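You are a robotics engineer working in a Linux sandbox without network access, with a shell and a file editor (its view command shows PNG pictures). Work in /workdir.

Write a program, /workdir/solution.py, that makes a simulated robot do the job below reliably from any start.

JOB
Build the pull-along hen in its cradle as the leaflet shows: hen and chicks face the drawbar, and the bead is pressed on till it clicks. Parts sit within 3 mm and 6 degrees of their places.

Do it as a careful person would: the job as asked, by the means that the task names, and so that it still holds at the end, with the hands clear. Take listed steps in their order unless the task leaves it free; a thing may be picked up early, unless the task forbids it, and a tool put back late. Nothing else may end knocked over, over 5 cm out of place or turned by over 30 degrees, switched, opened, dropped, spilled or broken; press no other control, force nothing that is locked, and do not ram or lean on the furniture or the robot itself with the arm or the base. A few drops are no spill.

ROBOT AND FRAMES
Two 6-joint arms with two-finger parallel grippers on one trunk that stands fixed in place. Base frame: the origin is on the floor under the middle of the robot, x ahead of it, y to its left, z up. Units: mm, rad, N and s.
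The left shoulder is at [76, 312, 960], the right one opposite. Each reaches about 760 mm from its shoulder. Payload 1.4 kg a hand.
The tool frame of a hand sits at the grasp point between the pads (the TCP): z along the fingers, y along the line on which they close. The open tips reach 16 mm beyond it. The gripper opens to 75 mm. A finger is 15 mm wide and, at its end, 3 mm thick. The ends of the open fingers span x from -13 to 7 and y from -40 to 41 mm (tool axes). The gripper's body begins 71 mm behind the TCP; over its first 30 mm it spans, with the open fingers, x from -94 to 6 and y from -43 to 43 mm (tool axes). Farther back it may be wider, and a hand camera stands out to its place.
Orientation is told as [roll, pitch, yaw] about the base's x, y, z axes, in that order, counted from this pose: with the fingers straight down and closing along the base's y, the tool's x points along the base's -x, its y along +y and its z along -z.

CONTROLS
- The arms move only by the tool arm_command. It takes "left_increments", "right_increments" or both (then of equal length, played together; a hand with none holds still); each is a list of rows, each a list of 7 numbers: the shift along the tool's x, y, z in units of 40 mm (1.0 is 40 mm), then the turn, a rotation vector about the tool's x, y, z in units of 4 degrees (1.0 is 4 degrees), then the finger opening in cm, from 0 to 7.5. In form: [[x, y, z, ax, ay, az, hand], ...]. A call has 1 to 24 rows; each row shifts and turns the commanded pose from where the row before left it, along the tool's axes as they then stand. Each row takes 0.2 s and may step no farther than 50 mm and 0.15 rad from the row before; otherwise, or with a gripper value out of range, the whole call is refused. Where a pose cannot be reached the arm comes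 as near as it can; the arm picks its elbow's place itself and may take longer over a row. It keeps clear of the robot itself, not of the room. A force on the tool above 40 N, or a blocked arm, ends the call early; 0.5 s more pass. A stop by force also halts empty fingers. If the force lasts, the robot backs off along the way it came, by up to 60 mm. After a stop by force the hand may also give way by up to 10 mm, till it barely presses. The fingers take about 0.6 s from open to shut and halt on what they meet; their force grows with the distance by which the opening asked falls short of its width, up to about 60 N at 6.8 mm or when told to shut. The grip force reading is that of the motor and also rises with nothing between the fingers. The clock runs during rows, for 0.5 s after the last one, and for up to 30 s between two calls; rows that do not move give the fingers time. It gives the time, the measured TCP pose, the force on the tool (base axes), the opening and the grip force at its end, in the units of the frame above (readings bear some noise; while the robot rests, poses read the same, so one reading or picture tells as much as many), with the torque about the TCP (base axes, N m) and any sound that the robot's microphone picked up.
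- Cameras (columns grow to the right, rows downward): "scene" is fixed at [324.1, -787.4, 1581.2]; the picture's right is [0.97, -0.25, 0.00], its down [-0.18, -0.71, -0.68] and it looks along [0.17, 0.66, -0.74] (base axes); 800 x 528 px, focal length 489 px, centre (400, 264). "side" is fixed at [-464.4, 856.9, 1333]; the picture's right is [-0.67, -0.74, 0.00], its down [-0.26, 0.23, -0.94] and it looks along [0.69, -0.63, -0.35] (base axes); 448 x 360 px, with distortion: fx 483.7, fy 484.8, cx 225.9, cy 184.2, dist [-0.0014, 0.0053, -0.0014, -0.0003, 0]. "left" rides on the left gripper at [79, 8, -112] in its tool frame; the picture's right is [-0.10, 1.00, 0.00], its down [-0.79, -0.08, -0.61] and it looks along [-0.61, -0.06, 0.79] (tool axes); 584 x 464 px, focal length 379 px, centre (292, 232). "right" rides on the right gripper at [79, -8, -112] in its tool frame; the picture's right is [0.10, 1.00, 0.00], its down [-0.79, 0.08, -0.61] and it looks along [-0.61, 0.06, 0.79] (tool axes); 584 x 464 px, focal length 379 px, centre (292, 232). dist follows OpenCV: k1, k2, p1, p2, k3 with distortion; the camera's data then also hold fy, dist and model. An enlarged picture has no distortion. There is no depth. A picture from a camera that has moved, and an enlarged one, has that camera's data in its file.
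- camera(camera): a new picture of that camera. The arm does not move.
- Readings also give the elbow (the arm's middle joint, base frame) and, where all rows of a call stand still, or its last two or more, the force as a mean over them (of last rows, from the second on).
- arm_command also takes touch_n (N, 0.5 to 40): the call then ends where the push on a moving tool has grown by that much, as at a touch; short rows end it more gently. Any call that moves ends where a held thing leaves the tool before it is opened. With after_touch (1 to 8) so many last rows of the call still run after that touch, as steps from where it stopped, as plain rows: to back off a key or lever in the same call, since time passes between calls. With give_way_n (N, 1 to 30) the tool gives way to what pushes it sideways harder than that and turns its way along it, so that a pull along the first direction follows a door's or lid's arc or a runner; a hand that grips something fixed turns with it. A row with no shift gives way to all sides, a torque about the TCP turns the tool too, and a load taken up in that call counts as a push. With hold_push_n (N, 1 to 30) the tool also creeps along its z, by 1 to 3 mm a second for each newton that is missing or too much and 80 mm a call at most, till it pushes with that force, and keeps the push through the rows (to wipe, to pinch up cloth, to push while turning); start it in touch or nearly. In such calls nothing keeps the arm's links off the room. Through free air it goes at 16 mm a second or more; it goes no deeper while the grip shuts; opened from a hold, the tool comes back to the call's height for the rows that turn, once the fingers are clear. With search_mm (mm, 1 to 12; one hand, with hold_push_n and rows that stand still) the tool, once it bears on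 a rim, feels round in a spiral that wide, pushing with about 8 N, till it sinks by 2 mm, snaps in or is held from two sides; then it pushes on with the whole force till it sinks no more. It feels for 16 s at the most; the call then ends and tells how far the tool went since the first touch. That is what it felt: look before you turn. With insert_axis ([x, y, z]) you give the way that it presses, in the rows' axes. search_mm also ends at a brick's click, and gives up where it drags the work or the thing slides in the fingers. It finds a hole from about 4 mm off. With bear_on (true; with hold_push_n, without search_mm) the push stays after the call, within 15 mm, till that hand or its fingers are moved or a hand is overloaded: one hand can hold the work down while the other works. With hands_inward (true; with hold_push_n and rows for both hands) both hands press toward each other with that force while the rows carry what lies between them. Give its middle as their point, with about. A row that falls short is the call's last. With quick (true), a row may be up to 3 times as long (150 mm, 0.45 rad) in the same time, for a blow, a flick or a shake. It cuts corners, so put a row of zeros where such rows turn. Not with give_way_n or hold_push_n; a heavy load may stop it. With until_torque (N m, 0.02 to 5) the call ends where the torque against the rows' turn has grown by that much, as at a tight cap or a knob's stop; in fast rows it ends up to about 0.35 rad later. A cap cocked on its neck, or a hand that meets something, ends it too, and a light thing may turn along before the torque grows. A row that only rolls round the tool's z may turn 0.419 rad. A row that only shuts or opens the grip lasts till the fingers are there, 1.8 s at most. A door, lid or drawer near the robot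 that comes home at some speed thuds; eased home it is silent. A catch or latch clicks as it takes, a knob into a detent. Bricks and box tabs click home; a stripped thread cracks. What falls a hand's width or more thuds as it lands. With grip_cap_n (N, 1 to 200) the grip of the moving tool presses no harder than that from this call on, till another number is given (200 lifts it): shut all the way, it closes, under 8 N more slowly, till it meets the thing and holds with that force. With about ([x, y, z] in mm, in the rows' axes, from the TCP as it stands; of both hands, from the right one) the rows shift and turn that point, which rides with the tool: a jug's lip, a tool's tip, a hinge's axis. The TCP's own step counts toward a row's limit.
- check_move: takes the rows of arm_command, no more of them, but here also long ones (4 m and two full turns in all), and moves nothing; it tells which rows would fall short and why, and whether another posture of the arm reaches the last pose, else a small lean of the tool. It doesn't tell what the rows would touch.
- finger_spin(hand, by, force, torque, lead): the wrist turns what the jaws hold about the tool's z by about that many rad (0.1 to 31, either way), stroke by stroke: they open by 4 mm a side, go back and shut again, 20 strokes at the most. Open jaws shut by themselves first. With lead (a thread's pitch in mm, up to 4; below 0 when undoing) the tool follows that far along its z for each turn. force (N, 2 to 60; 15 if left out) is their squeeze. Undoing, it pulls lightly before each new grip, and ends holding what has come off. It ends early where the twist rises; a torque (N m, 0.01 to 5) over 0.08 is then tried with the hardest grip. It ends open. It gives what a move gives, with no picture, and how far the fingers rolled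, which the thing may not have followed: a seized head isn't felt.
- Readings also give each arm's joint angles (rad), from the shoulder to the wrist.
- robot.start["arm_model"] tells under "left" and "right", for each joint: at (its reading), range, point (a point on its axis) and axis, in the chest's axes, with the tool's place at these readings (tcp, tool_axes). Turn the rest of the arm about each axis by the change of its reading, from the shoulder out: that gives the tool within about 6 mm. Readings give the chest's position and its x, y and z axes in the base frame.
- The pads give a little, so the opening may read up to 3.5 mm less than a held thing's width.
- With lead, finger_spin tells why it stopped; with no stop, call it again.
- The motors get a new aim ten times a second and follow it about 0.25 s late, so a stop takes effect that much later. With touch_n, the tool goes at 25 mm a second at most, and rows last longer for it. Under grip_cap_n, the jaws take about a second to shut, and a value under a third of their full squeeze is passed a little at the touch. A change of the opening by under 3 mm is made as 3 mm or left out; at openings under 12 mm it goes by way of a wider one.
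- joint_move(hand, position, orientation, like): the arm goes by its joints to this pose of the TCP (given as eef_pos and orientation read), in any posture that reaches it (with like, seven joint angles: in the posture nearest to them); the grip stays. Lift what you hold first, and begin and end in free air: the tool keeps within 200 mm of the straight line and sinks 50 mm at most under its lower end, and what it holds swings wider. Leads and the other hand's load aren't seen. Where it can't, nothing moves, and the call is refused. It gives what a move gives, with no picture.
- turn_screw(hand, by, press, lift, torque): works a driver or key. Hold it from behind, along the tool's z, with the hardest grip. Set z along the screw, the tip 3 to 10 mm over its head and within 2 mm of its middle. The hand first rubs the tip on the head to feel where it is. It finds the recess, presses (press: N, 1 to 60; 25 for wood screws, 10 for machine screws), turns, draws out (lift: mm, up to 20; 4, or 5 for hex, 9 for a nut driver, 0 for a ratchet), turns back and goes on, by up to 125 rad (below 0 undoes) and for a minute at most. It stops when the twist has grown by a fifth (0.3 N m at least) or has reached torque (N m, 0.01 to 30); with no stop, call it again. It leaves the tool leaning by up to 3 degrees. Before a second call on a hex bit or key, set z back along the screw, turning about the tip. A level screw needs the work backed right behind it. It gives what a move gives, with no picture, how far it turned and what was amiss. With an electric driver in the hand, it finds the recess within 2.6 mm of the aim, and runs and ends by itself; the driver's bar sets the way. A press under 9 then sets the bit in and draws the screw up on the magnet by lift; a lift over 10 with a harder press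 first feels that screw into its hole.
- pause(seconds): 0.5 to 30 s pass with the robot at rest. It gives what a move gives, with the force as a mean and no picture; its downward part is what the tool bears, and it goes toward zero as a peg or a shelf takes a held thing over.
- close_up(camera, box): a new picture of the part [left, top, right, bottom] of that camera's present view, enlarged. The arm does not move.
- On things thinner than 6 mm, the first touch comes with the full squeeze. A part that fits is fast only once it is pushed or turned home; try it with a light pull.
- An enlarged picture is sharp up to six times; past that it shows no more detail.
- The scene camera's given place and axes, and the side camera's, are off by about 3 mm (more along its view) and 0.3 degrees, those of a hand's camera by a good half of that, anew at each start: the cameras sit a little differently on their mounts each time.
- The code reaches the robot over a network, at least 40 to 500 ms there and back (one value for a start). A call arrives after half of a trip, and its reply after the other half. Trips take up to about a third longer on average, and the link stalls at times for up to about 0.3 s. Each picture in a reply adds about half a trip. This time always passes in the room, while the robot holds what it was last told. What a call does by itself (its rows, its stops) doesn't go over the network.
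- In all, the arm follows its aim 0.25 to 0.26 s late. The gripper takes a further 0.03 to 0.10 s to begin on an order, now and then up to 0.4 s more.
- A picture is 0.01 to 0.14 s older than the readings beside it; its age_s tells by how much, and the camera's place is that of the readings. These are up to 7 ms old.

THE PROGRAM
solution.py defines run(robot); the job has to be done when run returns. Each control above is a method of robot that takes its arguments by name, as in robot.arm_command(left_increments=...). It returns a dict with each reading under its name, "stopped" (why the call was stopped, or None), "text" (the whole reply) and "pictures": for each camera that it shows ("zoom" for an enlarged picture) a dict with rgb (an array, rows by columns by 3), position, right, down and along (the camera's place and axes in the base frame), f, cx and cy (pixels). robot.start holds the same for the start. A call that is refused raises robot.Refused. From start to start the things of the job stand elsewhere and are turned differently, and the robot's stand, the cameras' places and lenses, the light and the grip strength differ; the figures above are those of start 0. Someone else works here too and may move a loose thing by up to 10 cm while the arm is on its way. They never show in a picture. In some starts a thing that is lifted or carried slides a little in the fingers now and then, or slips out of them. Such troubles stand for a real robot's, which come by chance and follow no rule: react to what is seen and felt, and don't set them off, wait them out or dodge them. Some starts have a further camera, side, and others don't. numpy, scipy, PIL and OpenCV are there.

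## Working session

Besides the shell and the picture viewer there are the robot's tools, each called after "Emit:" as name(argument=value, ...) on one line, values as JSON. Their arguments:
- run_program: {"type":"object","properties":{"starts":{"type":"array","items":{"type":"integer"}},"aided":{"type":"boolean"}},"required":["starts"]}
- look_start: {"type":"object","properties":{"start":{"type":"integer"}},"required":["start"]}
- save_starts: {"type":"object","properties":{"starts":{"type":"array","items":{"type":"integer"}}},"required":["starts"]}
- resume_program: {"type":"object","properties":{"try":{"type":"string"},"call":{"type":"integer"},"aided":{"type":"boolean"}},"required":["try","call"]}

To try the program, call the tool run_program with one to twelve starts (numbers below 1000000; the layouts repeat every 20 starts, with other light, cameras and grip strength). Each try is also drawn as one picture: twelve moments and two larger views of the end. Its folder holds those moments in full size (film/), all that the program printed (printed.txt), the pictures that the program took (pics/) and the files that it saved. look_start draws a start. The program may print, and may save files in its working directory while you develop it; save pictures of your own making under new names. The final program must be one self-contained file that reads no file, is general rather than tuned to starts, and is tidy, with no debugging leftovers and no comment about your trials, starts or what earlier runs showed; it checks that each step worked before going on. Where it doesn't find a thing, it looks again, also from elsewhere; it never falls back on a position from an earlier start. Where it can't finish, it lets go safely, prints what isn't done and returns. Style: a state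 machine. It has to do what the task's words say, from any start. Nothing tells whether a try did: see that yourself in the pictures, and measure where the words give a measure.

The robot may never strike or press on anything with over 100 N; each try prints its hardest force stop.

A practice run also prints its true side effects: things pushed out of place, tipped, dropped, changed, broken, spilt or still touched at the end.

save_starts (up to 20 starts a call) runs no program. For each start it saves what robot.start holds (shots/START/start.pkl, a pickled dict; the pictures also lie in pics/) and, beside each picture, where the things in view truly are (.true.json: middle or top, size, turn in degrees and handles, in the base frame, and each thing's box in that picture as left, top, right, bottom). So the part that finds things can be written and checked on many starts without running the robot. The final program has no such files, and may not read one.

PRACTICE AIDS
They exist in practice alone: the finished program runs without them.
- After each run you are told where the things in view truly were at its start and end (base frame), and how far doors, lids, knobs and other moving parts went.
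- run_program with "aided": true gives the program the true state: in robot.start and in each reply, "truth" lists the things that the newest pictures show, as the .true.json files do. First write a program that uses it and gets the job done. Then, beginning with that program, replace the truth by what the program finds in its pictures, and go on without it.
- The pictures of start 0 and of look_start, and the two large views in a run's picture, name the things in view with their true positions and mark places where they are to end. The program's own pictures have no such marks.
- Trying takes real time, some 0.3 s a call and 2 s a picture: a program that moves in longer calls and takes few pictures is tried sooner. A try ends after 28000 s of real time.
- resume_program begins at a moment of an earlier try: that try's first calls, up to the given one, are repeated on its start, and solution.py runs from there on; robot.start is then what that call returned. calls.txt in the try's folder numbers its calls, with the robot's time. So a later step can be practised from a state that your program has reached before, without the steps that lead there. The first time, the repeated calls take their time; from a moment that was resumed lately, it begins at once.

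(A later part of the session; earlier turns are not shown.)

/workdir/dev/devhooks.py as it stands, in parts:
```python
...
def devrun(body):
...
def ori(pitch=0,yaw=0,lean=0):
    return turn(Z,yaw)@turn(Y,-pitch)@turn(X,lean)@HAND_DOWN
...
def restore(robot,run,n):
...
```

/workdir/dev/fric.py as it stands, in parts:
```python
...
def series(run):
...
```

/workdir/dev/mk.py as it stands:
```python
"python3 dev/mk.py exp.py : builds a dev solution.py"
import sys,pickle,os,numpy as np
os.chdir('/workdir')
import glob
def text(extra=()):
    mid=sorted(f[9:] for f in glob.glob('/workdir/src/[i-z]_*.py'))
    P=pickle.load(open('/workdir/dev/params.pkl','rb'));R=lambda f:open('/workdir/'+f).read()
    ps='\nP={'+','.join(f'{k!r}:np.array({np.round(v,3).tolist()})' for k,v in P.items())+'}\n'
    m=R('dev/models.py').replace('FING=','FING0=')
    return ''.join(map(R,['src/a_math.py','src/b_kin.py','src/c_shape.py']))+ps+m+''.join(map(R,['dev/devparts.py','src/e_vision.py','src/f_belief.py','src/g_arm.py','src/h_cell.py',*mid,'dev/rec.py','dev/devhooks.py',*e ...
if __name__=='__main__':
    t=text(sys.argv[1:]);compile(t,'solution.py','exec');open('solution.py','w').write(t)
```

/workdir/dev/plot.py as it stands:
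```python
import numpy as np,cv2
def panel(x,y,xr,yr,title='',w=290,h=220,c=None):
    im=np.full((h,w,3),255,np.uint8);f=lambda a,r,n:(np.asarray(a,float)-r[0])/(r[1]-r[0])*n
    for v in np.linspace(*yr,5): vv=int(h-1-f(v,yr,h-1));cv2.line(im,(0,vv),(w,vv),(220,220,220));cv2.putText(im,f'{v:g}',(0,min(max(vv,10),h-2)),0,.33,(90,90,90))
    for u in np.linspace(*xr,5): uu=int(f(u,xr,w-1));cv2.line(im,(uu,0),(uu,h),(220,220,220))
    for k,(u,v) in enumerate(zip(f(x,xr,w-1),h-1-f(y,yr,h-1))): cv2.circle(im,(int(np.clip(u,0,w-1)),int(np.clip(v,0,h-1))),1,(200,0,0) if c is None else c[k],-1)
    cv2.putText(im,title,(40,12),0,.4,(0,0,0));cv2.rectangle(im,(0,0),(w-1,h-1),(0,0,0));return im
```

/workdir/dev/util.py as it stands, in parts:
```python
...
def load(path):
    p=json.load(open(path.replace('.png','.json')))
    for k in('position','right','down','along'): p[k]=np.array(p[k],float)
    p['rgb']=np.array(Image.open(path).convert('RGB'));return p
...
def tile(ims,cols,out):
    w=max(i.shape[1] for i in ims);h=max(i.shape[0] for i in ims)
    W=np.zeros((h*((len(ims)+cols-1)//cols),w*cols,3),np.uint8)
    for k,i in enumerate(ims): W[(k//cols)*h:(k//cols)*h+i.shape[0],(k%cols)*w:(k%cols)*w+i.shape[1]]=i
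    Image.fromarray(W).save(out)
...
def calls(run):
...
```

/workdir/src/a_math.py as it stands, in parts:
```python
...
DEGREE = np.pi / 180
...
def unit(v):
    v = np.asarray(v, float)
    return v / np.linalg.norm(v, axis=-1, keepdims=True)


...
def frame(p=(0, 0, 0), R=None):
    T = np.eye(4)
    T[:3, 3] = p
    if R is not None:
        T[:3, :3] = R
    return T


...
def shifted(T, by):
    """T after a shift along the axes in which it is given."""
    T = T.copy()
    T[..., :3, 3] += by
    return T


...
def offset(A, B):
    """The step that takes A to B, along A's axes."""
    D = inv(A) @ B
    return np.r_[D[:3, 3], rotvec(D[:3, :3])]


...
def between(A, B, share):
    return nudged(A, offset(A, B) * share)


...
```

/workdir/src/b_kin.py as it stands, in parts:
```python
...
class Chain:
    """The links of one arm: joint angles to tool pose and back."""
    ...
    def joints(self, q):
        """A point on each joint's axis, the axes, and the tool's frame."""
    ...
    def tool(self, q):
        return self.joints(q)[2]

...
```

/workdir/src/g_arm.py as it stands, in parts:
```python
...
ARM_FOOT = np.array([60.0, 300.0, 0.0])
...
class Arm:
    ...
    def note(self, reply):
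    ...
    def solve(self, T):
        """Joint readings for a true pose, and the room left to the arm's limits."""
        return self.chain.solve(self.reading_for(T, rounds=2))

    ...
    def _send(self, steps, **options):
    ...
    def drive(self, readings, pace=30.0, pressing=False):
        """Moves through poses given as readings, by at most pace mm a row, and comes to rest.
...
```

View /workdir/runs/020_start3/film.png

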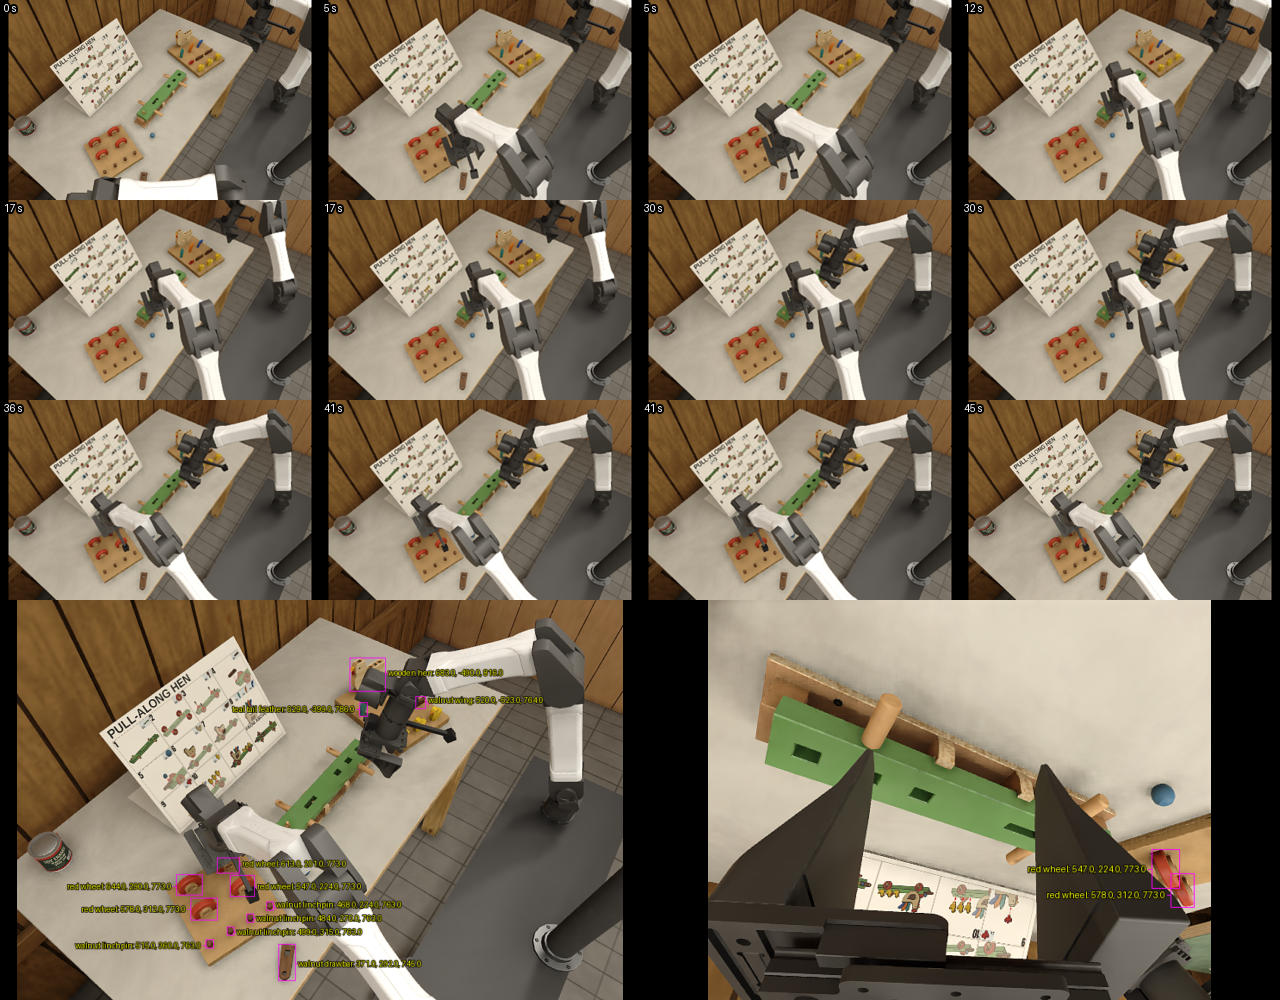

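```bash
cd /workdir; cat dev/lib.py | head -30; cat dev/moves.py | head -40
```

```text
"offline: loads the dev program's code (without experiment) and gives access to a run's shots"
import sys,os;sys.path.insert(0,'/workdir/dev')
from util import *
import mk
exec(mk.text())
def shots(run):
    "list of dicts: n, cam, view (View with estimated pose), bodies [(owner, shape name, pose)], arms"
    S=pickle.load(open(f'/workdir/runs/{run}/shots.pkl','rb'));F=[c['file'] for c in calls(run) if c['file']];out={}
    for s in S:
        s['file']=F[s['n']-1];out[s['n']]=s
    return out
def view_of(s): return View(load(s['file']),s['pose'],(1,1,1) if s['balance'] is None else s['balance'])
def bodies_of(s): return [(SHAPES[n],T) for o,n,T in s['bodies'] if n]
"python3 moves.py run first last : commanded vs measured motion"
from lib import *
C=calls(sys.argv[1]);cmd={};prev={}
def P_(r,h): return frame(r[h+'_eef_pos'],Rotation.from_euler('xyz',r[h+'_orientation']).as_matrix()@HAND_DOWN)
for h in('left','right'): cmd[h]=prev[h]=P_(C[0]['r'],h)
np.set_printoptions(precision=1)
for i,c in enumerate(C):
    show=int(sys.argv[2])<=i<=int(sys.argv[3])
    if c['name']!='arm_command':
        if show: print(i,c['name'],c['kw'].get('camera'))
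        continue
    for h in('left','right'):
        rows=c['kw'].get(h+'_increments')
        if not rows: continue
        T=c0=cmd[h]
        for r in rows: T=nudged(T,np.array(r[:6])*ROW_UNITS)
        R=P_(c['r'],h);cmd[h]=R if c['r']['stopped'] else T
        if show: print(i,h[0],len(rows),'cmd',T[:3,3]-c0[:3,3],'got',R[:3,3]-prev[h][:3,3],'lead',T[:3,3]-R[:3,3],f'{apart(T,R)[1]:.1f}deg','F',np.array(c['r'][h+'_ft_force']),'gap',c['r'][h+'_finger_gap'],'q',np.round(c['r'][h+'_joint angles'],2).tolist() if i%4==0 else '','OOR' if 'out of reach' in c['r']['text'] else '')
        prev[h]=R
```

```bash
cd /workdir/dev && python3 moves.py 020_start3 18 31; cat fric.py | head -40; python3 - <<'E'
import pickle,numpy as np
np.set_printoptions(precision=2,suppress=True,linewidth=200)
L=pickle.load(open('/workdir/runs/020_start3/calls.pkl','rb'))
print(L[30][2]['text'])
E
```

```text
18 camera right
19 l 1 cmd [0. 0. 0.] got [0.1 0.1 0.1] lead [0.4 0.3 0.2] 0.3deg F [-3.3  1.4  0.4] gap 66.0 q  
20 l 9 cmd [159.9 122.1 -53.3] got [161.1 121.8 -51.4] lead [-0.8  0.6 -1.7] 0.5deg F [1.4 0.1 2.2] gap 66.0 q [0.2, 0.92, 0.0, 1.08, 0.6, 1.53, -0.05] 
21 camera left
22 l 4 cmd [-13.9  22.6 -34.7] got [-14.1  21.9 -33.9] lead [-0.6  1.4 -2.5] 0.3deg F [-8.1  0.6  0.6] gap 66.0 q  
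23 l 2 cmd [ 3.9  0.7 -7.9] got [ 3.5  0.  -8.8] lead [-0.2  2.1 -1.6] 0.1deg F [-6.5  1.   0.9] gap 66.0 q  
24 camera left
25 l 3 cmd [ 4.4 -3.  -8.2] got [ 2.3 -1.4 -8.3] lead [ 2.   0.4 -1.5] 0.4deg F [-6.5 -0.4  1.1] gap 66.0 q  
26 l 4 cmd [ 6.1 -3.1 -7.8] got [ 7.2 -3.3 -7.9] lead [ 0.8  0.6 -1.4] 0.4deg F [-6.3  2.   0. ] gap 66.0 q  
27 l 2 cmd [ 0.1 -0.3 -2.6] got [-0.3 -0.4 -1.7] lead [ 1.2  0.7 -2.3] 0.5deg F [-0.8  0.1  1.8] gap 66.0 q  
28 l 2 cmd [ 0.4  0.1 -0.9] got [-0.5 -0.3 -1.3] lead [ 2.1  1.1 -1.9] 0.6deg F [ 0.8 -0.1  1.1] gap 66.0 q [0.17, 1.08, 0.0, 1.02, 0.6, 1.5, -0.13] 
29 l 2 cmd [0.9 0.5 0.4] got [ 0.1  0.8 -1.4] lead [ 3.   0.8 -0.1] 0.5deg F [-4.2  0.8 -0.5] gap 66.0 q  
30 l 2 cmd [ 0.8 -0.2  1.8] got [ 3.8 -1.1  3.5] lead [ 0.   1.8 -1.7] 0.6deg F [-6.8  1.4  1.6] gap 66.0 q  
31 l 7 cmd [-12.4   6.9  26.7] got [-14.2   7.4  22.8] lead [1.8 1.2 2.1] 0.2deg F [-1.6  0.5 -1.2] gap 66.0 q  
from lib import *
def series(run):
    C=calls(run);cmd={};out={'left':[],'right':[]}
    def P_(r,h): return frame(r[h+'_eef_pos'],Rotation.from_euler('xyz',r[h+'_orientation']).as_matrix()@HAND_DOWN)
    ch={h:Chain(h,np.round(C[0]['r']['chest position']+ARM_FOOT*[1,1 if h=='left' else -1,1])) for h in out}
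    for h in out: cmd[h]=P_(C[0]['r'],h)
    for i,c in enumerate(C):
        if c['name']!='arm_command': continue
        for h in out:
            rows=c['kw'].get(h+'_increments')
            if not rows: continue
            T=cmd[h];W=[T]
            for r in rows: T=nudged(T,np.array(r[:6])*ROW_UNITS);W.append(T)
            R=P_(c['r'],h);cmd[h]=R if c['r']['stopped'] else T
            out[h].append(dict(i=i,qc=ch[h].solve(np.array(W))[0],q=ch[h].solve(R)[0],qj=np.delete(c['r'][h+'_joint angles'],2),tag=c['tag'],oor='out of reach' in c['r']['text'],stop=c['r']['stopped'],still=not np.any(rows[-1][:6]),rows=rows))
    return out
if __name__=='__main__':
    from plot import panel
    ims=[]
    for r,(run,h) in enumerate((('011_start2','left'),('011_start2','right'),('011_start0','left'),('011_start0','right'))):
        S=series(run)[h];k=next((n for n,s in enumerate(S) if s['oor'] or s['stop']),len(S));print(run,h,len(S),k,[s['i'] for s in S if s['stop']])
        S=[s for s in S[:k] if s['still']]
        for j in range(6):
            d=[];e=[]
            for s in S:
                dq=np.diff(s['qc'][:,j]);dq=dq[np.abs(dq)>1e-6]
                if len(dq): d.append(np.degrees(dq[-1]));e.append(np.degrees(s['q'][j]-s['qc'][-1,j]))
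            ims.append(panel(np.arcsinh(np.array(d)/.03),e,(-6,6),(-1,1),f'{run} {h} j{j}'))
    tile(ims,6,'/tmp/a.png')
t: 43.0
left_eef_pos: [611.9, 199.5, 781.0]
left_orientation: [-0.009, -0.457, -0.307]
left_ft_force: [-6.8, 1.4, 1.6]
left_moment: [-0.04, -0.05, -0.07]
left_finger_gap: 66.0
left_grip_force: 0.1
left_joint angles: [0.169, 1.077, 0.0, 1.012, 0.6, 1.501, -0.124]
left_elbow: [309.0, 256.9, 1085.2]
right_eef_pos: [427.5, -187.8, 889.3]
right_orientation: [0.038, -0.227, 0.454]
right_ft_force: [4.2, 1.2, -1.0]
right_moment: [0.04, 0.03, 0.01]
right_finger_gap: 75.0
right_grip_force: 0.0
right_joint angles: [0.281, 0.436, 0.0, 1.641, 0.85, 1.494, -0.168]
right_elbow: [185.9, -262.9, 1198.8]
left joints allow a turn about the tool's z of: [1.92, -2.269]
chest position: [-0.1, -0.0, 960.0]
chest axes: [[1.0, 0.0, 0.0], [0.0, 1.0, 0.0], [0.0, 0.0, 1.0]]
```

```bash
cd /workdir/dev && cat > jl.py <<'E'
"python3 jl.py run side first last : joint-level command step, move, and lead (deg)"
from fric import *
np.set_printoptions(precision=2,suppress=True,linewidth=200,formatter={'float':lambda v:f'{v:5.2f}'})
S=series(sys.argv[1])[sys.argv[2]];p=None
for s in S:
    if p is not None and int(sys.argv[3])<=s['i']<=int(sys.argv[4]):
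        print(s['i'],len(s['rows']),'cmd',np.degrees(s['qc'][-1]-s['qc'][0]),'got',np.degrees(s['q']-p['q']),'lead',np.degrees(s['qc'][-1]-s['q']))
    p=s
E
python3 jl.py 020_start3 left 1 31; ls ../runs
```

```text
9 7 cmd [-0.18 17.16 -17.68 -8.46  2.62 30.91] got [-0.35 16.76 -16.74 -9.00  2.47 30.49] lead [ 0.15  0.81 -1.07  0.22  0.32  0.36]
11 7 cmd [21.91  5.07 -12.45  1.98 -3.31 -12.54] got [22.27  5.72 -13.18  1.92 -2.54 -11.83] lead [-0.21  0.16 -0.34  0.29 -0.45 -0.35]
19 1 cmd [ 0.00  0.00  0.00  0.00  0.00  0.00] got [-0.08  0.01 -0.04  0.04 -0.18 -0.02] lead [-0.13  0.15 -0.30  0.25 -0.27 -0.32]
20 9 cmd [-19.98 12.61 -6.78 -22.39 -1.90 -1.11] got [-19.94 12.65 -7.21 -22.17 -1.70 -1.18] lead [-0.17  0.10  0.12  0.04 -0.48 -0.25]
22 4 cmd [-2.22  2.75  1.44  1.04 -1.77 -4.63] got [-2.23  2.65  1.41  1.20 -2.08 -4.59] lead [-0.16  0.20  0.16 -0.13 -0.16 -0.29]
23 2 cmd [-0.05  1.59 -1.15 -0.50  0.30  0.07] got [-0.02  1.73 -1.25 -0.38  0.15  0.03] lead [-0.19  0.05  0.26 -0.24 -0.01 -0.25]
25 3 cmd [ 0.30  1.90 -1.71 -0.33  0.25  0.20] got [ 0.10  1.56 -1.09 -0.30 -0.02  0.03] lead [ 0.01  0.40 -0.36 -0.27  0.26 -0.08]
26 4 cmd [ 0.28  2.20 -2.36 -0.16  0.29  0.24] got [ 0.28  2.46 -2.83 -0.01  0.24  0.02] lead [ 0.00  0.13  0.12 -0.42  0.31  0.14]
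27 2 cmd [ 0.03  0.34 -0.07 -0.22  0.06  0.25] got [ 0.05  0.14  0.11 -0.20  0.03  0.04] lead [-0.02  0.33 -0.07 -0.44  0.35  0.34]
28 2 cmd [-0.02  0.20 -0.18 -0.02  0.03  0.20] got [-0.01  0.00  0.30 -0.29 -0.11  0.25] lead [-0.03  0.53 -0.55 -0.16  0.49  0.30]
29 2 cmd [-0.02  0.19 -0.48  0.28  0.14 -0.04] got [-0.01  0.07  0.19 -0.30  0.25  0.04] lead [-0.04  0.65 -1.22  0.41  0.39  0.21]
30 2 cmd [-0.02  0.13 -0.68  0.57 -0.10 -0.08] got [ 0.04  0.22 -1.10  0.31 -0.02  0.02] lead [-0.09  0.55 -0.79  0.67  0.31  0.11]
31 7 cmd [-0.51 -5.98  5.26  0.77 -0.10 -0.23] got [-0.50 -5.66  5.41  0.76  0.05 -0.06] lead [-0.11  0.24 -0.95  0.68  0.16 -0.05]
002_start0
003_start2
004_start2
005_start2
006_start11
006_start13
006_start15
006_start2
006_start5
006_start7
007_start2
008_start2
009_start2
009_start7
010_start7
011_start0
011_start2
012_start3
013_start3
014_start3
015_start3
016_start3
017_start3
018_start3
019_start3
020_start3
```

```bash
cd /workdir && cat > dev/exp10.py <<'E'
def body(robot):
    job=restore(robot,'020_start3',18);a=job.cell.arms['left']
    np.set_printoptions(precision=2,suppress=True,linewidth=200,formatter={'float':lambda v:f'{v:5.2f}'})
    a.drive([shifted(a.read,45*Z)])
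    S=dict(cmd=a.read.copy())
    def show(tag): print(tag.ljust(9),'t',robot.log[-1][2]['t'],'lead',np.degrees(a.chain.solve(S['cmd'])[0]-a.q),'mm',S['cmd'][:3,3]-a.read[:3,3],'F',np.array(robot.log[-1][2]['left_ft_force']))
    def go(poses,tag):
        steps=[]
        for T in poses: steps.append(offset(S['cmd'],T));S['cmd']=T
        a._send(steps);show(tag)
    def pause(s=.5): a.note(robot.pause(seconds=s));show('pause')
    for d in((8,0,-8),(-8,0,8),(0,8,0)):
        c=S['cmd'];go([shifted(c,np.array(d)*k/2) for k in(1,2,2)],'move '+str(d))
        for _ in range(3): pause()
        pause(3)
        for _ in range(3): go([S['cmd']],'zero')
    for d in(X,-X,-Z,Z):
        for k in range(7): go([shifted(S['cmd'],d)]*2,'step'+str(d.astype(int)).replace(' ',''))
run=devrun(body)
E
dev/b exp10
```

```text
(no output)
```

Emit:
resume_program(try="020_start3", call=22, aided=true)

```text
start 3: the program ran to its end; ended at 98 s after 53 calls; force stops 0; side effects: none; picture: runs/021_start3/film.png
truly, at the start (base frame, mm): red wheel middle [578.0, 312.0, 773.0], turned -109.0 degrees; walnut linchpin middle [515.0, 360.0, 763.0], turned -109.0 degrees; red wheel middle [547.0, 224.0, 773.0], turned -109.0 degrees; walnut linchpin middle [499.0, 315.0, 763.0], turned -109.0 degrees; red wheel middle [644.0, 290.0, 773.0], turned -109.0 degrees; walnut linchpin middle [484.0, 270.0, 763.0], turned -109.0 degrees; red wheel middle [613.0, 201.0, 773.0], turned -109.0 degrees; walnut linchpin middle [468.0, 224.0, 763.0], turned -109.0 degrees; walnut drawbar middle [371.0, 292.0, 745.0], turned -59.0 degrees; wooden hen middle [683.0, -490.0, 816.0], turned -105.0 degrees; walnut wing middle [539.0, -449.0, 764.0], turned -105.0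 degrees; walnut wing middle [520.0, -523.0, 764.0], turned -105.0 degrees; red comb middle [555.0, -385.0, 768.0], turned -105.0 degrees; teal tail feather middle [629.0, -399.0, 786.0], turned -105.0 degrees; orange tail feather middle [611.0, -469.0, 784.0], turned -105.0 degrees; blue tail feather middle [592.0, -541.0, 776.0], turned -105.0 degrees
truly, at the end (base frame, mm): red wheel middle [578.0, 312.0, 773.0], turned -109.0 degrees; walnut linchpin middle [515.0, 360.0, 763.0], turned -109.0 degrees; red wheel middle [547.0, 224.0, 773.0], turned -109.0 degrees; walnut linchpin middle [499.0, 315.0, 763.0], turned -109.0 degrees; red wheel middle [644.0, 290.0, 773.0], turned -109.0 degrees; walnut linchpin middle [484.0, 270.0, 763.0], turned -109.0 degrees; red wheel middle [613.0, 201.0, 773.0], turned -109.0 degrees; walnut linchpin middle [468.0, 224.0, 763.0], turned -109.0 degrees; walnut drawbar middle [371.0, 292.0, 745.0], turned -59.0 degrees; wooden hen middle [683.0, -490.0, 816.0], turned -105.0 degrees; walnut wing middle [539.0, -449.0, 764.0], turned -105.0 degrees; walnut wing middle [520.0, -523.0, 764.0], turned -105.0 degrees; red comb middle [555.0, -385.0, 768.0], turned -105.0 degrees; teal tail feather middle [629.0, -399.0, 786.0], turned -105.0 degrees; orange tail feather middle [611.0, -469.0, 784.0], turned -105.0 degrees; blue tail feather middle [592.0, -541.0, 776.0], turned -105.0 degrees
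```

```bash
cd /workdir && cat runs/021*/log.txt
```

```text
move (8, 0, -8) t 37.3 lead [ 0.09  0.81 -0.81  0.32 -0.19 -0.25] mm [ 0.60 -1.30 -3.40] F [-6.90  1.60  0.20]
pause     t 38.5 lead [ 0.09  0.81 -0.81  0.32 -0.19 -0.25] mm [ 0.60 -1.30 -3.40] F [-6.70  0.70  0.10]
pause     t 39.6 lead [ 0.09  0.81 -0.81  0.32 -0.19 -0.25] mm [ 0.60 -1.30 -3.40] F [-6.90  0.90 -1.40]
pause     t 40.7 lead [ 0.09  0.81 -0.81  0.32 -0.19 -0.25] mm [ 0.60 -1.30 -3.40] F [-6.80  0.70  0.00]
pause     t 44.3 lead [ 0.09  0.81 -0.81  0.32 -0.19 -0.25] mm [ 0.60 -1.30 -3.40] F [-6.90  0.90  0.30]
zero      t 45.3 lead [ 0.09  0.81 -0.81  0.32 -0.19 -0.25] mm [ 0.60 -1.30 -3.40] F [-7.90  1.20  0.20]
zero      t 46.1 lead [ 0.09  0.81 -0.81  0.32 -0.19 -0.25] mm [ 0.60 -1.30 -3.40] F [-6.80  0.30 -1.00]
zero      t 47.2 lead [ 0.09  0.81 -0.81  0.32 -0.19 -0.25] mm [ 0.60 -1.30 -3.40] F [-6.50  0.30 -0.90]
move (-8, 0, 8) t 48.4 lead [ 0.24  0.09 -0.24 -0.01 -0.07 -0.09] mm [ 0.60 -2.50  0.50] F [ 1.80  0.10 -1.20]
pause     t 49.5 lead [ 0.24  0.09 -0.24 -0.01 -0.07 -0.09] mm [ 0.60 -2.50  0.50] F [ 0.70  0.00 -1.10]
pause     t 50.6 lead [ 0.24  0.09 -0.24 -0.01 -0.07 -0.09] mm [ 0.60 -2.50  0.50] F [ 1.20 -1.00 -1.00]
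pause     t 51.8 lead [ 0.24  0.09 -0.24 -0.01 -0.07 -0.09] mm [ 0.60 -2.50  0.50] F [ 1.00 -0.50 -1.40]
pause     t 55.4 lead [ 0.24  0.09 -0.24 -0.01 -0.07 -0.09] mm [ 0.60 -2.50  0.50] F [ 1.40 -0.80 -0.50]
zero      t 56.2 lead [ 0.24  0.09 -0.24 -0.01 -0.07 -0.09] mm [ 0.60 -2.50  0.50] F [ 1.00 -0.50 -1.30]
zero      t 57.0 lead [ 0.24  0.09 -0.24 -0.01 -0.07 -0.09] mm [ 0.60 -2.50  0.50] F [ 1.10 -1.00 -1.70]
zero      t 57.9 lead [ 0.24  0.09 -0.24 -0.01 -0.07 -0.09] mm [ 0.60 -2.50  0.50] F [ 1.50  0.20 -0.80]
move (0, 8, 0) t 59.1 lead [ 0.13  0.15 -0.31 -0.20 -0.28 -0.22] mm [ 1.70 -2.20  0.60] F [ 7.10 -2.70  0.30]
pause     t 60.2 lead [ 0.13  0.15 -0.31 -0.20 -0.28 -0.22] mm [ 1.70 -2.20  0.60] F [ 6.70 -0.30 -0.20]
pause     t 61.3 lead [ 0.13  0.15 -0.31 -0.20 -0.28 -0.22] mm [ 1.70 -2.20  0.60] F [ 7.40 -2.20 -0.20]
pause     t 62.4 lead [ 0.13  0.15 -0.31 -0.20 -0.28 -0.22] mm [ 1.70 -2.20  0.60] F [ 7.50 -1.10 -0.60]
pause     t 66.0 lead [ 0.13  0.15 -0.31 -0.20 -0.28 -0.22] mm [ 1.70 -2.20  0.60] F [ 6.50 -1.50  0.50]
zero      t 66.9 lead [ 0.13  0.15 -0.31 -0.20 -0.28 -0.22] mm [ 1.70 -2.20  0.60] F [ 7.30 -1.50 -0.10]
zero      t 67.8 lead [ 0.13  0.15 -0.31 -0.20 -0.28 -0.22] mm [ 1.70 -2.20  0.60] F [ 6.50 -2.20  0.00]
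zero      t 68.6 lead [ 0.13  0.15 -0.31 -0.20 -0.28 -0.22] mm [ 1.70 -2.20  0.60] F [ 6.20 -1.50  0.50]
step[100] t 69.6 lead [ 0.14  0.48 -0.85  0.25 -0.36 -0.23] mm [ 1.70 -2.50  0.00] F [-2.30 -0.90 -1.10]
step[100] t 70.7 lead [ 0.23  0.17  0.33 -0.48 -0.11 -0.00] mm [-0.30 -2.50 -2.80] F [-6.50  0.40 -0.50]
step[100] t 71.7 lead [ 0.22 -0.01  0.81 -0.79 -0.12 -0.01] mm [-0.90 -2.30 -3.50] F [-6.70  1.00 -1.30]
step[100] t 72.7 lead [ 0.20  0.30  0.24 -0.52 -0.13 -0.03] mm [ 0.10 -2.30 -3.50] F [-6.70  0.90 -0.30]
step[100] t 73.8 lead [ 0.24  0.09  0.42 -0.50 -0.11  0.01] mm [-0.50 -2.60 -2.60] F [-6.60  0.90  0.20]
step[100] t 74.8 lead [ 0.23  0.32  0.06 -0.37 -0.11  0.00] mm [ 0.20 -2.60 -2.90] F [-6.50  0.70 -0.10]
step[100] t 75.8 lead [ 0.26  0.26  0.32 -0.56 -0.10  0.02] mm [-0.10 -2.80 -3.50] F [-7.60  0.90 -0.60]
step[-100] t 76.9 lead [ 0.22 -0.02  0.87 -0.84 -0.12 -0.01] mm [-0.90 -2.30 -3.70] F [-1.40 -0.30  1.30]
step[-100] t 78.0 lead [ 0.19 -0.13  0.29 -0.84 -0.12  0.01] mm [ 2.00 -2.50  0.50] F [ 7.00 -1.00  0.30]
step[-100] t 79.0 lead [ 0.18 -0.16  0.47 -1.10 -0.14  0.01] mm [ 2.30 -2.50  0.10] F [ 4.90  0.00  0.70]
step[-100] t 80.0 lead [ 0.26 -0.22  0.57 -1.14 -0.10  0.09] mm [ 2.00 -3.20  0.20] F [ 7.70 -0.80 -0.40]
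step[-100] t 81.1 lead [ 0.16 -0.55  0.96 -1.20 -0.15 -0.01] mm [ 1.20 -2.10  1.10] F [ 7.40 -1.10 -0.40]
step[-100] t 82.1 lead [ 0.27 -0.37  0.84 -1.26 -0.10  0.09] mm [ 1.50 -3.20  0.20] F [ 6.70 -0.60 -0.70]
step[-100] t 83.2 lead [ 0.31 -0.42  1.15 -1.42 -0.07  0.13] mm [ 0.70 -3.40 -0.90] F [ 7.00 -1.20 -1.00]
step[00-1] t 84.2 lead [ 0.32 -0.31  0.71 -1.19 -0.10  0.09] mm [ 1.60 -3.70  0.30] F [ 6.40 -0.40 -0.50]
step[00-1] t 85.3 lead [ 0.28 -0.30  0.75 -1.14 -0.08  0.10] mm [ 1.20 -3.20 -0.10] F [-2.90 -0.80 -0.50]
step[00-1] t 86.3 lead [ 0.31 -0.22  0.42 -1.00 -0.08  0.13] mm [ 2.00 -3.60  0.80] F [ 6.40 -1.10  0.40]
step[00-1] t 87.3 lead [ 0.32 -0.21  0.56 -1.14 -0.13  0.03] mm [ 1.90 -3.70  0.10] F [-0.90  0.50 -0.30]
step[00-1] t 88.4 lead [ 0.28 -0.01  0.16 -0.84 -0.08  0.09] mm [ 2.20 -3.30  0.10] F [ 5.40 -0.80 -0.20]
step[00-1] t 89.4 lead [ 0.28  0.04  0.30 -1.03 -0.08  0.09] mm [ 2.20 -3.30 -0.90] F [ 5.70 -0.50 -0.30]
step[00-1] t 90.4 lead [ 0.24 -0.15  0.90 -1.37 -0.09  0.06] mm [ 1.20 -2.80 -2.00] F [-0.10  0.00 -0.20]
step[001] t 91.5 lead [ 0.23 -0.20  0.97 -1.18 -0.01  0.14] mm [ 0.20 -2.40 -2.20] F [-5.50  0.50 -0.20]
step[001] t 92.5 lead [ 0.24 -0.12  0.84 -0.83 -0.08  0.12] mm [-0.80 -2.50 -2.60] F [-4.60  0.50 -0.70]
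step[001] t 93.5 lead [ 0.24 -0.22  0.99 -0.93 -0.13  0.02] mm [-0.90 -2.60 -2.40] F [-2.90 -0.40 -1.00]
step[001] t 94.5 lead [ 0.19 -0.20  0.89 -0.85 -0.11  0.08] mm [-0.70 -2.10 -2.10] F [-3.50 -0.40 -2.00]
step[001] t 95.6 lead [ 0.24 -0.35  0.98 -0.91 -0.15  0.03] mm [-0.70 -2.70 -1.20] F [-2.40  0.80 -0.80]
step[001] t 96.6 lead [ 0.26 -0.36  1.09 -0.95 -0.09  0.15] mm [-1.00 -2.70 -1.60] F [-2.00  1.10 -0.80]
step[001] t 97.7 lead [ 0.27 -0.32  0.87 -0.82 -0.14  0.05] mm [-0.60 -2.90 -0.90] F [-1.10 -1.10 -1.40]
```

```bash
cd /workdir/dev && python3 - <<'E'
from fric import *
np.set_printoptions(precision=2,suppress=True,linewidth=200,formatter={'float':lambda v:f'{v:5.2f}'})
S=series('021_start3')['left'];p=None
for s in S[12:28]:
    if p is not None: print(s['i'],'cmd',np.degrees(s['qc'][-1]-s['qc'][0])[:4],'got',np.degrees(s['q']-p['q'])[:4],'gotj',np.degrees(s['qj']-p['qj'])[:4],'diff',np.degrees(s['qj']-s['q']))
    p=s
E
```

```text
26 cmd [-0.02  0.30 -0.56  0.26] got [-0.02 -0.03 -0.02 -0.19] gotj [ 0.00  0.11 -0.17  0.00] diff [ 0.06  0.12 -0.08  0.13  0.03  0.02]
27 cmd [-0.02  0.31 -0.57  0.26] got [-0.10  0.62 -1.74  0.99] gotj [-0.23  0.52 -1.72  0.92] diff [-0.06  0.02 -0.06  0.06 -0.00  0.03]
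28 cmd [-0.02  0.31 -0.57  0.26] got [-0.00  0.48 -1.04  0.57] gotj [ 0.00  0.46 -0.97  0.52] diff [-0.06 -0.00  0.01  0.01 -0.00  0.03]
29 cmd [-0.02  0.31 -0.58  0.27] got [ 0.00  0.00  0.00  0.00] gotj [ 0.00  0.00  0.00  0.00] diff [-0.06 -0.00  0.01  0.01 -0.00  0.03]
30 cmd [-0.02  0.32 -0.59  0.27] got [-0.06  0.53 -0.77  0.25] gotj [ 0.00  0.52 -0.74  0.17] diff [ 0.00 -0.01  0.03 -0.07  0.02  0.03]
31 cmd [-0.02  0.32 -0.60  0.28] got [-0.00  0.09 -0.23  0.14] gotj [ 0.00  0.11 -0.29  0.23] diff [ 0.01  0.02 -0.03  0.02  0.02  0.03]
32 cmd [-0.02  0.33 -0.61  0.28] got [-0.04  0.39 -0.86  0.48] gotj [-0.11  0.40 -0.69  0.40] diff [-0.07  0.03  0.15 -0.06  0.04  0.07]
33 cmd [ 0.02 -0.33  0.61 -0.28] got [ 0.06 -0.05  0.05 -0.00] gotj [ 0.11 -0.11  0.00  0.00] diff [-0.01 -0.04  0.10 -0.05  0.02  0.02]
34 cmd [ 0.02 -0.32  0.60 -0.28] got [ 0.04 -0.20  1.17 -0.27] gotj [ 0.00 -0.11  0.97 -0.11] diff [-0.05  0.05 -0.10  0.10  0.01  0.03]
35 cmd [ 0.02 -0.32  0.59 -0.27] got [ 0.03 -0.28  0.40 -0.01] gotj [ 0.00 -0.40  0.52 -0.11] diff [-0.08 -0.07  0.01 -0.00 -0.01  0.01]
36 cmd [ 0.02 -0.31  0.58 -0.27] got [-0.07 -0.25  0.48 -0.23] gotj [ 0.00 -0.17  0.40 -0.17] diff [-0.01  0.01 -0.06  0.05  0.01  0.07]
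37 cmd [ 0.02 -0.31  0.57 -0.26] got [ 0.12  0.02  0.17 -0.20] gotj [ 0.11  0.00  0.23 -0.23] diff [-0.02 -0.01 -0.00  0.02 -0.04 -0.04]
38 cmd [ 0.02 -0.31  0.57 -0.26] got [-0.10 -0.48  0.69 -0.20] gotj [-0.11 -0.52  0.80 -0.29] diff [-0.03 -0.05  0.11 -0.07  0.00  0.05]
39 cmd [ 0.02 -0.30  0.56 -0.26] got [-0.03 -0.25  0.24 -0.10] gotj [ 0.00 -0.17  0.17  0.00] diff [-0.01  0.04  0.04  0.03  0.03  0.07]
40 cmd [ 0.00  0.04  0.15 -0.20] got [-0.01 -0.06  0.59 -0.42] gotj [ 0.00 -0.11  0.63 -0.52] diff [ 0.00 -0.02  0.08 -0.06 -0.01  0.03]
```

```bash
cd /workdir/dev && cat > fric2.py <<'E'
from fric import *
from scipy.optimize import least_squares
np.set_printoptions(precision=2,suppress=True,linewidth=200)
D=[]
for run in('011_start2','011_start0','012_start3','013_start3','014_start3','015_start3','016_start3','017_start3','018_start3','019_start3','020_start3','021_start3'):
    C=calls(run)
    for h,S in series(run).items():
        ch=Chain(h,np.round(C[0]['r']['chest position']+ARM_FOOT*[1,1 if h=='left' else -1,1]))
        for p,s in zip([None]+S,S):
            kw=C[s['i']]['kw'];pts,ax,T=ch.joints(s['q']);J=np.cross(ax,T[:3,3]-pts).T
            d=s['qc']-s['qc'][0]
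            ok=p is not None and not(s['oor'] or s['stop'] or p['oor'] or p['stop']) and s['still'] and p['still'] and not any(k in kw or k in C[p['i']]['kw'] for k in('hold_push_n','touch_n')) and s['tag'].split(' ')[0] not in('push','tamp','release','enter')
            D.append(dict(run=run,h=h,i=s['i'],d=np.diff(s['qc'],axis=0),got=s['q']-p['q'] if p else None,J=J,ok=ok,first=p is None,size=np.linalg.norm(J@d[-1]),tag=s['tag'],q=s['q']))
pickle.dump(D,open('/tmp/D.pkl','wb'))
def predict(band):
    out=[];lag=np.zeros(6)
    for x in D:
        if x['first']: lag=np.zeros(6)
        l0=lag
        for d in x['d']: lag=np.clip(lag+d,-band,band)
        if x['ok'] and .05<x['size']<15: out.append(x['J']@(x['got']-(x['d'].sum(0)-(lag-l0))))
    return np.array(out)
for name,b in(('none',np.zeros(6)),):
    r=np.linalg.norm(predict(b),axis=1);print(name,len(r),np.percentile(r,[25,50,75,90]))
f=least_squares(lambda b:predict(np.abs(b)*DEGREE).ravel(),[.05,.1,.1,.3,.3,.2],loss='soft_l1',f_scale=.7,diff_step=.05)
r=np.linalg.norm(predict(np.abs(f.x)*DEGREE),axis=1);print(f.x,np.percentile(r,[25,50,75,90]))
import collections;print(collections.Counter(x['tag'].split(' ')[0] for x in D if x['ok'] and .05<x['size']<15))
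E
python3 fric2.py
```

```text
none 1321 [1.02 1.76 3.21 5.56]
[0.03 0.25 0.05 0.11 0.26 0.13] [0.9  1.55 2.74 4.99]
Counter({'fit': 930, 'fetch': 282, '': 64, 'route': 26, 'recover': 9, 'grasp': 7, 'meet': 3})
```

```bash
cd /workdir && cat > dev/exp10.py <<'E'
def body(robot):
    job=restore(robot,'020_start3',18);a=job.cell.arms['left'];rng=np.random.default_rng(1)
    np.set_printoptions(precision=1,suppress=True,linewidth=200)
    a.drive([shifted(a.read,60*Z)]);base=a.read.copy();R={}
    def send(poses,start):
        steps=[offset(p,q) for p,q in zip([start]+poses,poses)];a._send(steps+[np.zeros(6)])
    for P in(base,frame([480,120,900],ori(45,-20)),frame([450,150,880],ori(0,10)),frame([520,60,900],ori(75,-10))):
        a.drive([P]);print('posture',a.q)
        for trial in range(4):
            for how in 'ABCD':
                T=shifted(P,rng.normal(size=3)*5);axis=unit(rng.normal(size=3)) if trial%2 else -Z;ms=[]
                a.drive([shifted(T,-8*axis)],pace=10)
                for k in range(5):
                    here=a.read
                    if how=='A' or(how=='B' and k==0): a.drive([T],pace=5)
                    if how=='B' and k: send([between(here,T,.55)],here)
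                    if how=='C':
                        q=a.chain.solve(T)[0];amp=np.radians([.15,.3,-.3,.7,.7,.6])
                        send([between(here,T,.5)]+[a.chain.tool(q+amp*s) for s in(1,-.75,.5,-.3,.15,0)],here)
                    if how=='D': a.drive([shifted(T,-6*axis),T],pace=3)
                    ms.append(np.linalg.norm(a.read[:3,3]-T[:3,3]))
                R.setdefault(how,[]).append(ms)
        for how in R: print(how,np.array(R[how][-4:]).round(1).tolist())
    for how in R: print(how,'median',np.median(R[how],0),'rms',np.sqrt(np.mean(np.square(R[how]),0)),'max',np.max(R[how],0))
run=devrun(body)
E
dev/b exp10
```

```text
(no output)
```

Emit:
resume_program(try="020_start3", call=22, aided=true)

```text
start 3: the program ran to its end; ended at 617 s after 389 calls; force stops 0; side effects: none; picture: runs/022_start3/film.png
truly, at the start (base frame, mm): red wheel middle [578.0, 312.0, 773.0], turned -109.0 degrees; walnut linchpin middle [515.0, 360.0, 763.0], turned -109.0 degrees; red wheel middle [547.0, 224.0, 773.0], turned -109.0 degrees; walnut linchpin middle [499.0, 315.0, 763.0], turned -109.0 degrees; red wheel middle [644.0, 290.0, 773.0], turned -109.0 degrees; walnut linchpin middle [484.0, 270.0, 763.0], turned -109.0 degrees; red wheel middle [613.0, 201.0, 773.0], turned -109.0 degrees; walnut linchpin middle [468.0, 224.0, 763.0], turned -109.0 degrees; walnut drawbar middle [371.0, 292.0, 745.0], turned -59.0 degrees; wooden hen middle [683.0, -490.0, 816.0], turned -105.0 degrees; walnut wing middle [539.0, -449.0, 764.0], turned -105.0 degrees; walnut wing middle [520.0, -523.0, 764.0], turned -105.0 degrees; red comb middle [555.0, -385.0, 768.0], turned -105.0 degrees; teal tail feather middle [629.0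, -399.0, 786.0], turned -105.0 degrees; orange tail feather middle [611.0, -469.0, 784.0], turned -105.0 degrees; blue tail feather middle [592.0, -541.0, 776.0], turned -105.0 degrees
truly, at the end (base frame, mm): red wheel middle [578.0, 312.0, 773.0], turned -109.0 degrees; walnut linchpin middle [515.0, 360.0, 763.0], turned -109.0 degrees; red wheel middle [547.0, 224.0, 773.0], turned -109.0 degrees; walnut linchpin middle [499.0, 315.0, 763.0], turned -109.0 degrees; red wheel middle [644.0, 290.0, 773.0], turned -109.0 degrees; walnut linchpin middle [484.0, 270.0, 763.0], turned -109.0 degrees; red wheel middle [613.0, 201.0, 773.0], turned -109.0 degrees; walnut linchpin middle [468.0, 224.0, 763.0], turned -109.0 degrees; walnut drawbar middle [371.0, 292.0, 745.0], turned -59.0 degrees; wooden hen middle [683.0, -490.0, 816.0], turned -105.0 degrees; walnut wing middle [539.0, -449.0, 764.0], turned -105.0 degrees; walnut wing middle [520.0, -523.0, 764.0], turned -105.0 degrees; red comb middle [555.0, -385.0, 768.0], turned -105.0 degrees; teal tail feather middle [629.0, -399.0, 786.0], turned -105.0 degrees; orange tail feather middle [611.0, -469.0, 784.0], turned -105.0 degrees; blue tail feather middle [592.0, -541.0, 776.0], turned -105.0 degrees
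```

```bash
cd /workdir && cat runs/022*/log.txt
```

```text
posture [ 0.2  0.9  1.   0.8  1.5 -0.1]
A [[3.8, 1.4, 3.2, 3.5, 3.8], [2.3, 0.6, 1.3, 1.1, 0.8], [0.7, 0.6, 3.5, 1.8, 2.3], [4.2, 1.4, 2.4, 2.9, 2.6]]
B [[2.2, 2.4, 1.1, 1.0, 0.8], [2.3, 2.0, 1.6, 0.6, 1.5], [2.2, 0.2, 3.4, 2.1, 1.8], [0.8, 0.7, 1.9, 1.7, 0.7]]
C [[1.3, 0.5, 1.9, 2.1, 0.7], [0.7, 1.1, 2.9, 1.5, 0.6], [2.3, 1.0, 1.0, 1.9, 1.8], [1.8, 1.7, 1.0, 5.4, 4.6]]
D [[1.6, 1.1, 2.2, 1.7, 1.3], [0.7, 0.8, 0.2, 1.0, 1.7], [2.7, 2.5, 2.4, 1.2, 1.1], [2.3, 3.7, 2.5, 1.6, 1.5]]
posture [0.4 0.3 2.  0.1 1.6 0. ]
A [[2.3, 1.6, 2.5, 1.6, 0.6], [3.2, 0.2, 0.4, 1.5, 1.5], [0.8, 0.7, 1.8, 0.6, 2.3], [0.6, 1.9, 0.7, 2.0, 0.6]]
B [[1.3, 1.5, 1.3, 1.3, 1.6], [1.3, 1.0, 0.9, 0.4, 0.4], [2.0, 1.8, 1.4, 1.4, 1.4], [1.9, 1.3, 0.9, 1.3, 0.8]]
C [[1.9, 0.6, 0.4, 0.9, 0.8], [2.0, 1.2, 0.8, 2.0, 1.6], [0.5, 0.6, 1.8, 1.6, 0.7], [2.3, 0.4, 1.2, 1.0, 1.6]]
D [[1.1, 1.2, 1.0, 0.7, 1.8], [2.5, 0.8, 2.1, 2.6, 1.0], [3.0, 0.7, 0.8, 1.7, 2.2], [1.6, 0.9, 1.8, 3.8, 2.9]]
posture [0.3 0.8 1.1 1.2 1.6 0.5]
A [[1.4, 1.2, 1.6, 0.5, 0.6], [2.8, 0.9, 0.6, 0.9, 0.3], [1.8, 1.1, 0.8, 0.8, 0.9], [1.0, 1.3, 2.1, 2.8, 1.5]]
B [[1.1, 0.5, 1.7, 1.6, 0.9], [3.6, 1.5, 1.8, 0.8, 1.9], [1.7, 1.5, 0.6, 1.1, 0.9], [2.6, 0.7, 0.7, 1.0, 1.9]]
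C [[1.8, 1.2, 0.4, 0.7, 1.5], [0.2, 1.3, 0.7, 1.0, 2.4], [1.6, 0.9, 1.5, 1.4, 1.7], [1.5, 1.5, 1.8, 1.9, 1.4]]
D [[2.2, 2.9, 1.4, 1.0, 1.1], [2.5, 1.4, 2.4, 2.6, 1.9], [2.3, 0.5, 0.9, 1.6, 1.2], [1.5, 1.2, 0.9, 0.4, 1.4]]
posture [ 0.6  0.5  2.2 -0.8  2.   0.1]
A [[2.5, 0.9, 2.1, 0.9, 2.1], [2.3, 1.5, 1.0, 0.9, 0.7], [2.5, 0.6, 0.8, 0.8, 1.2], [1.2, 0.7, 0.4, 2.0, 1.5]]
B [[1.5, 1.0, 0.5, 0.5, 1.2], [3.0, 2.1, 0.8, 0.6, 0.7], [3.0, 1.6, 1.6, 0.5, 1.0], [2.1, 1.2, 0.7, 0.7, 1.6]]
C [[1.5, 1.3, 1.7, 1.3, 1.0], [2.0, 2.2, 0.7, 0.5, 0.5], [2.0, 1.3, 1.8, 0.8, 1.0], [1.8, 1.8, 1.7, 0.4, 1.1]]
D [[1.9, 1.1, 2.1, 2.3, 0.9], [7.0, 2.7, 2.1, 1.3, 0.8], [3.1, 0.7, 0.7, 1.1, 1.5], [2.8, 1.1, 1.5, 2.0, 1.6]]
A median [2.3 1.  1.5 1.3 1.3] rms [2.3 1.1 1.8 1.8 1.7] max [4.2 1.9 3.5 3.5 3.8]
B median [2.  1.4 1.2 1.  1.1] rms [2.2 1.4 1.5 1.2 1.3] max [3.6 2.4 3.4 2.1 1.9]
C median [1.8 1.2 1.3 1.3 1.2] rms [1.7 1.3 1.5 1.9 1.7] max [2.3 2.2 2.9 5.4 4.6]
D median [2.3 1.1 1.6 1.6 1.5] rms [2.8 1.7 1.7 1.9 1.6] max [7.  3.7 2.5 3.8 2.9]
```

```bash
cd /workdir/dev && cat > fric3.py <<'E'
from fric import *
from plot import panel
np.set_printoptions(precision=2,suppress=True,linewidth=200)
S=series('022_start3')['left'][1:]
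lead=np.degrees([s['qc'][-1]-s['q'] for s in S]);n=np.arange(len(S))
cmd=np.degrees([s['qc'][-1]-s['qc'][0] for s in S]);got=np.degrees(np.diff([s['q'] for s in S],axis=0))
ims=[panel(n,lead[:,j],(0,len(S)),(-3,3),f'lead j{j}') for j in range(6)]
two=np.array([len(s['rows'])==2 for s in S])[1:]
ims+=[panel(cmd[1:][two,j],got[two,j],(-1,1),(-1,1),f'got/cmd j{j}') for j in range(6)]
tile(ims,6,'/tmp/a.png')
E
python3 fric3.py
```

```text
(no output)
```

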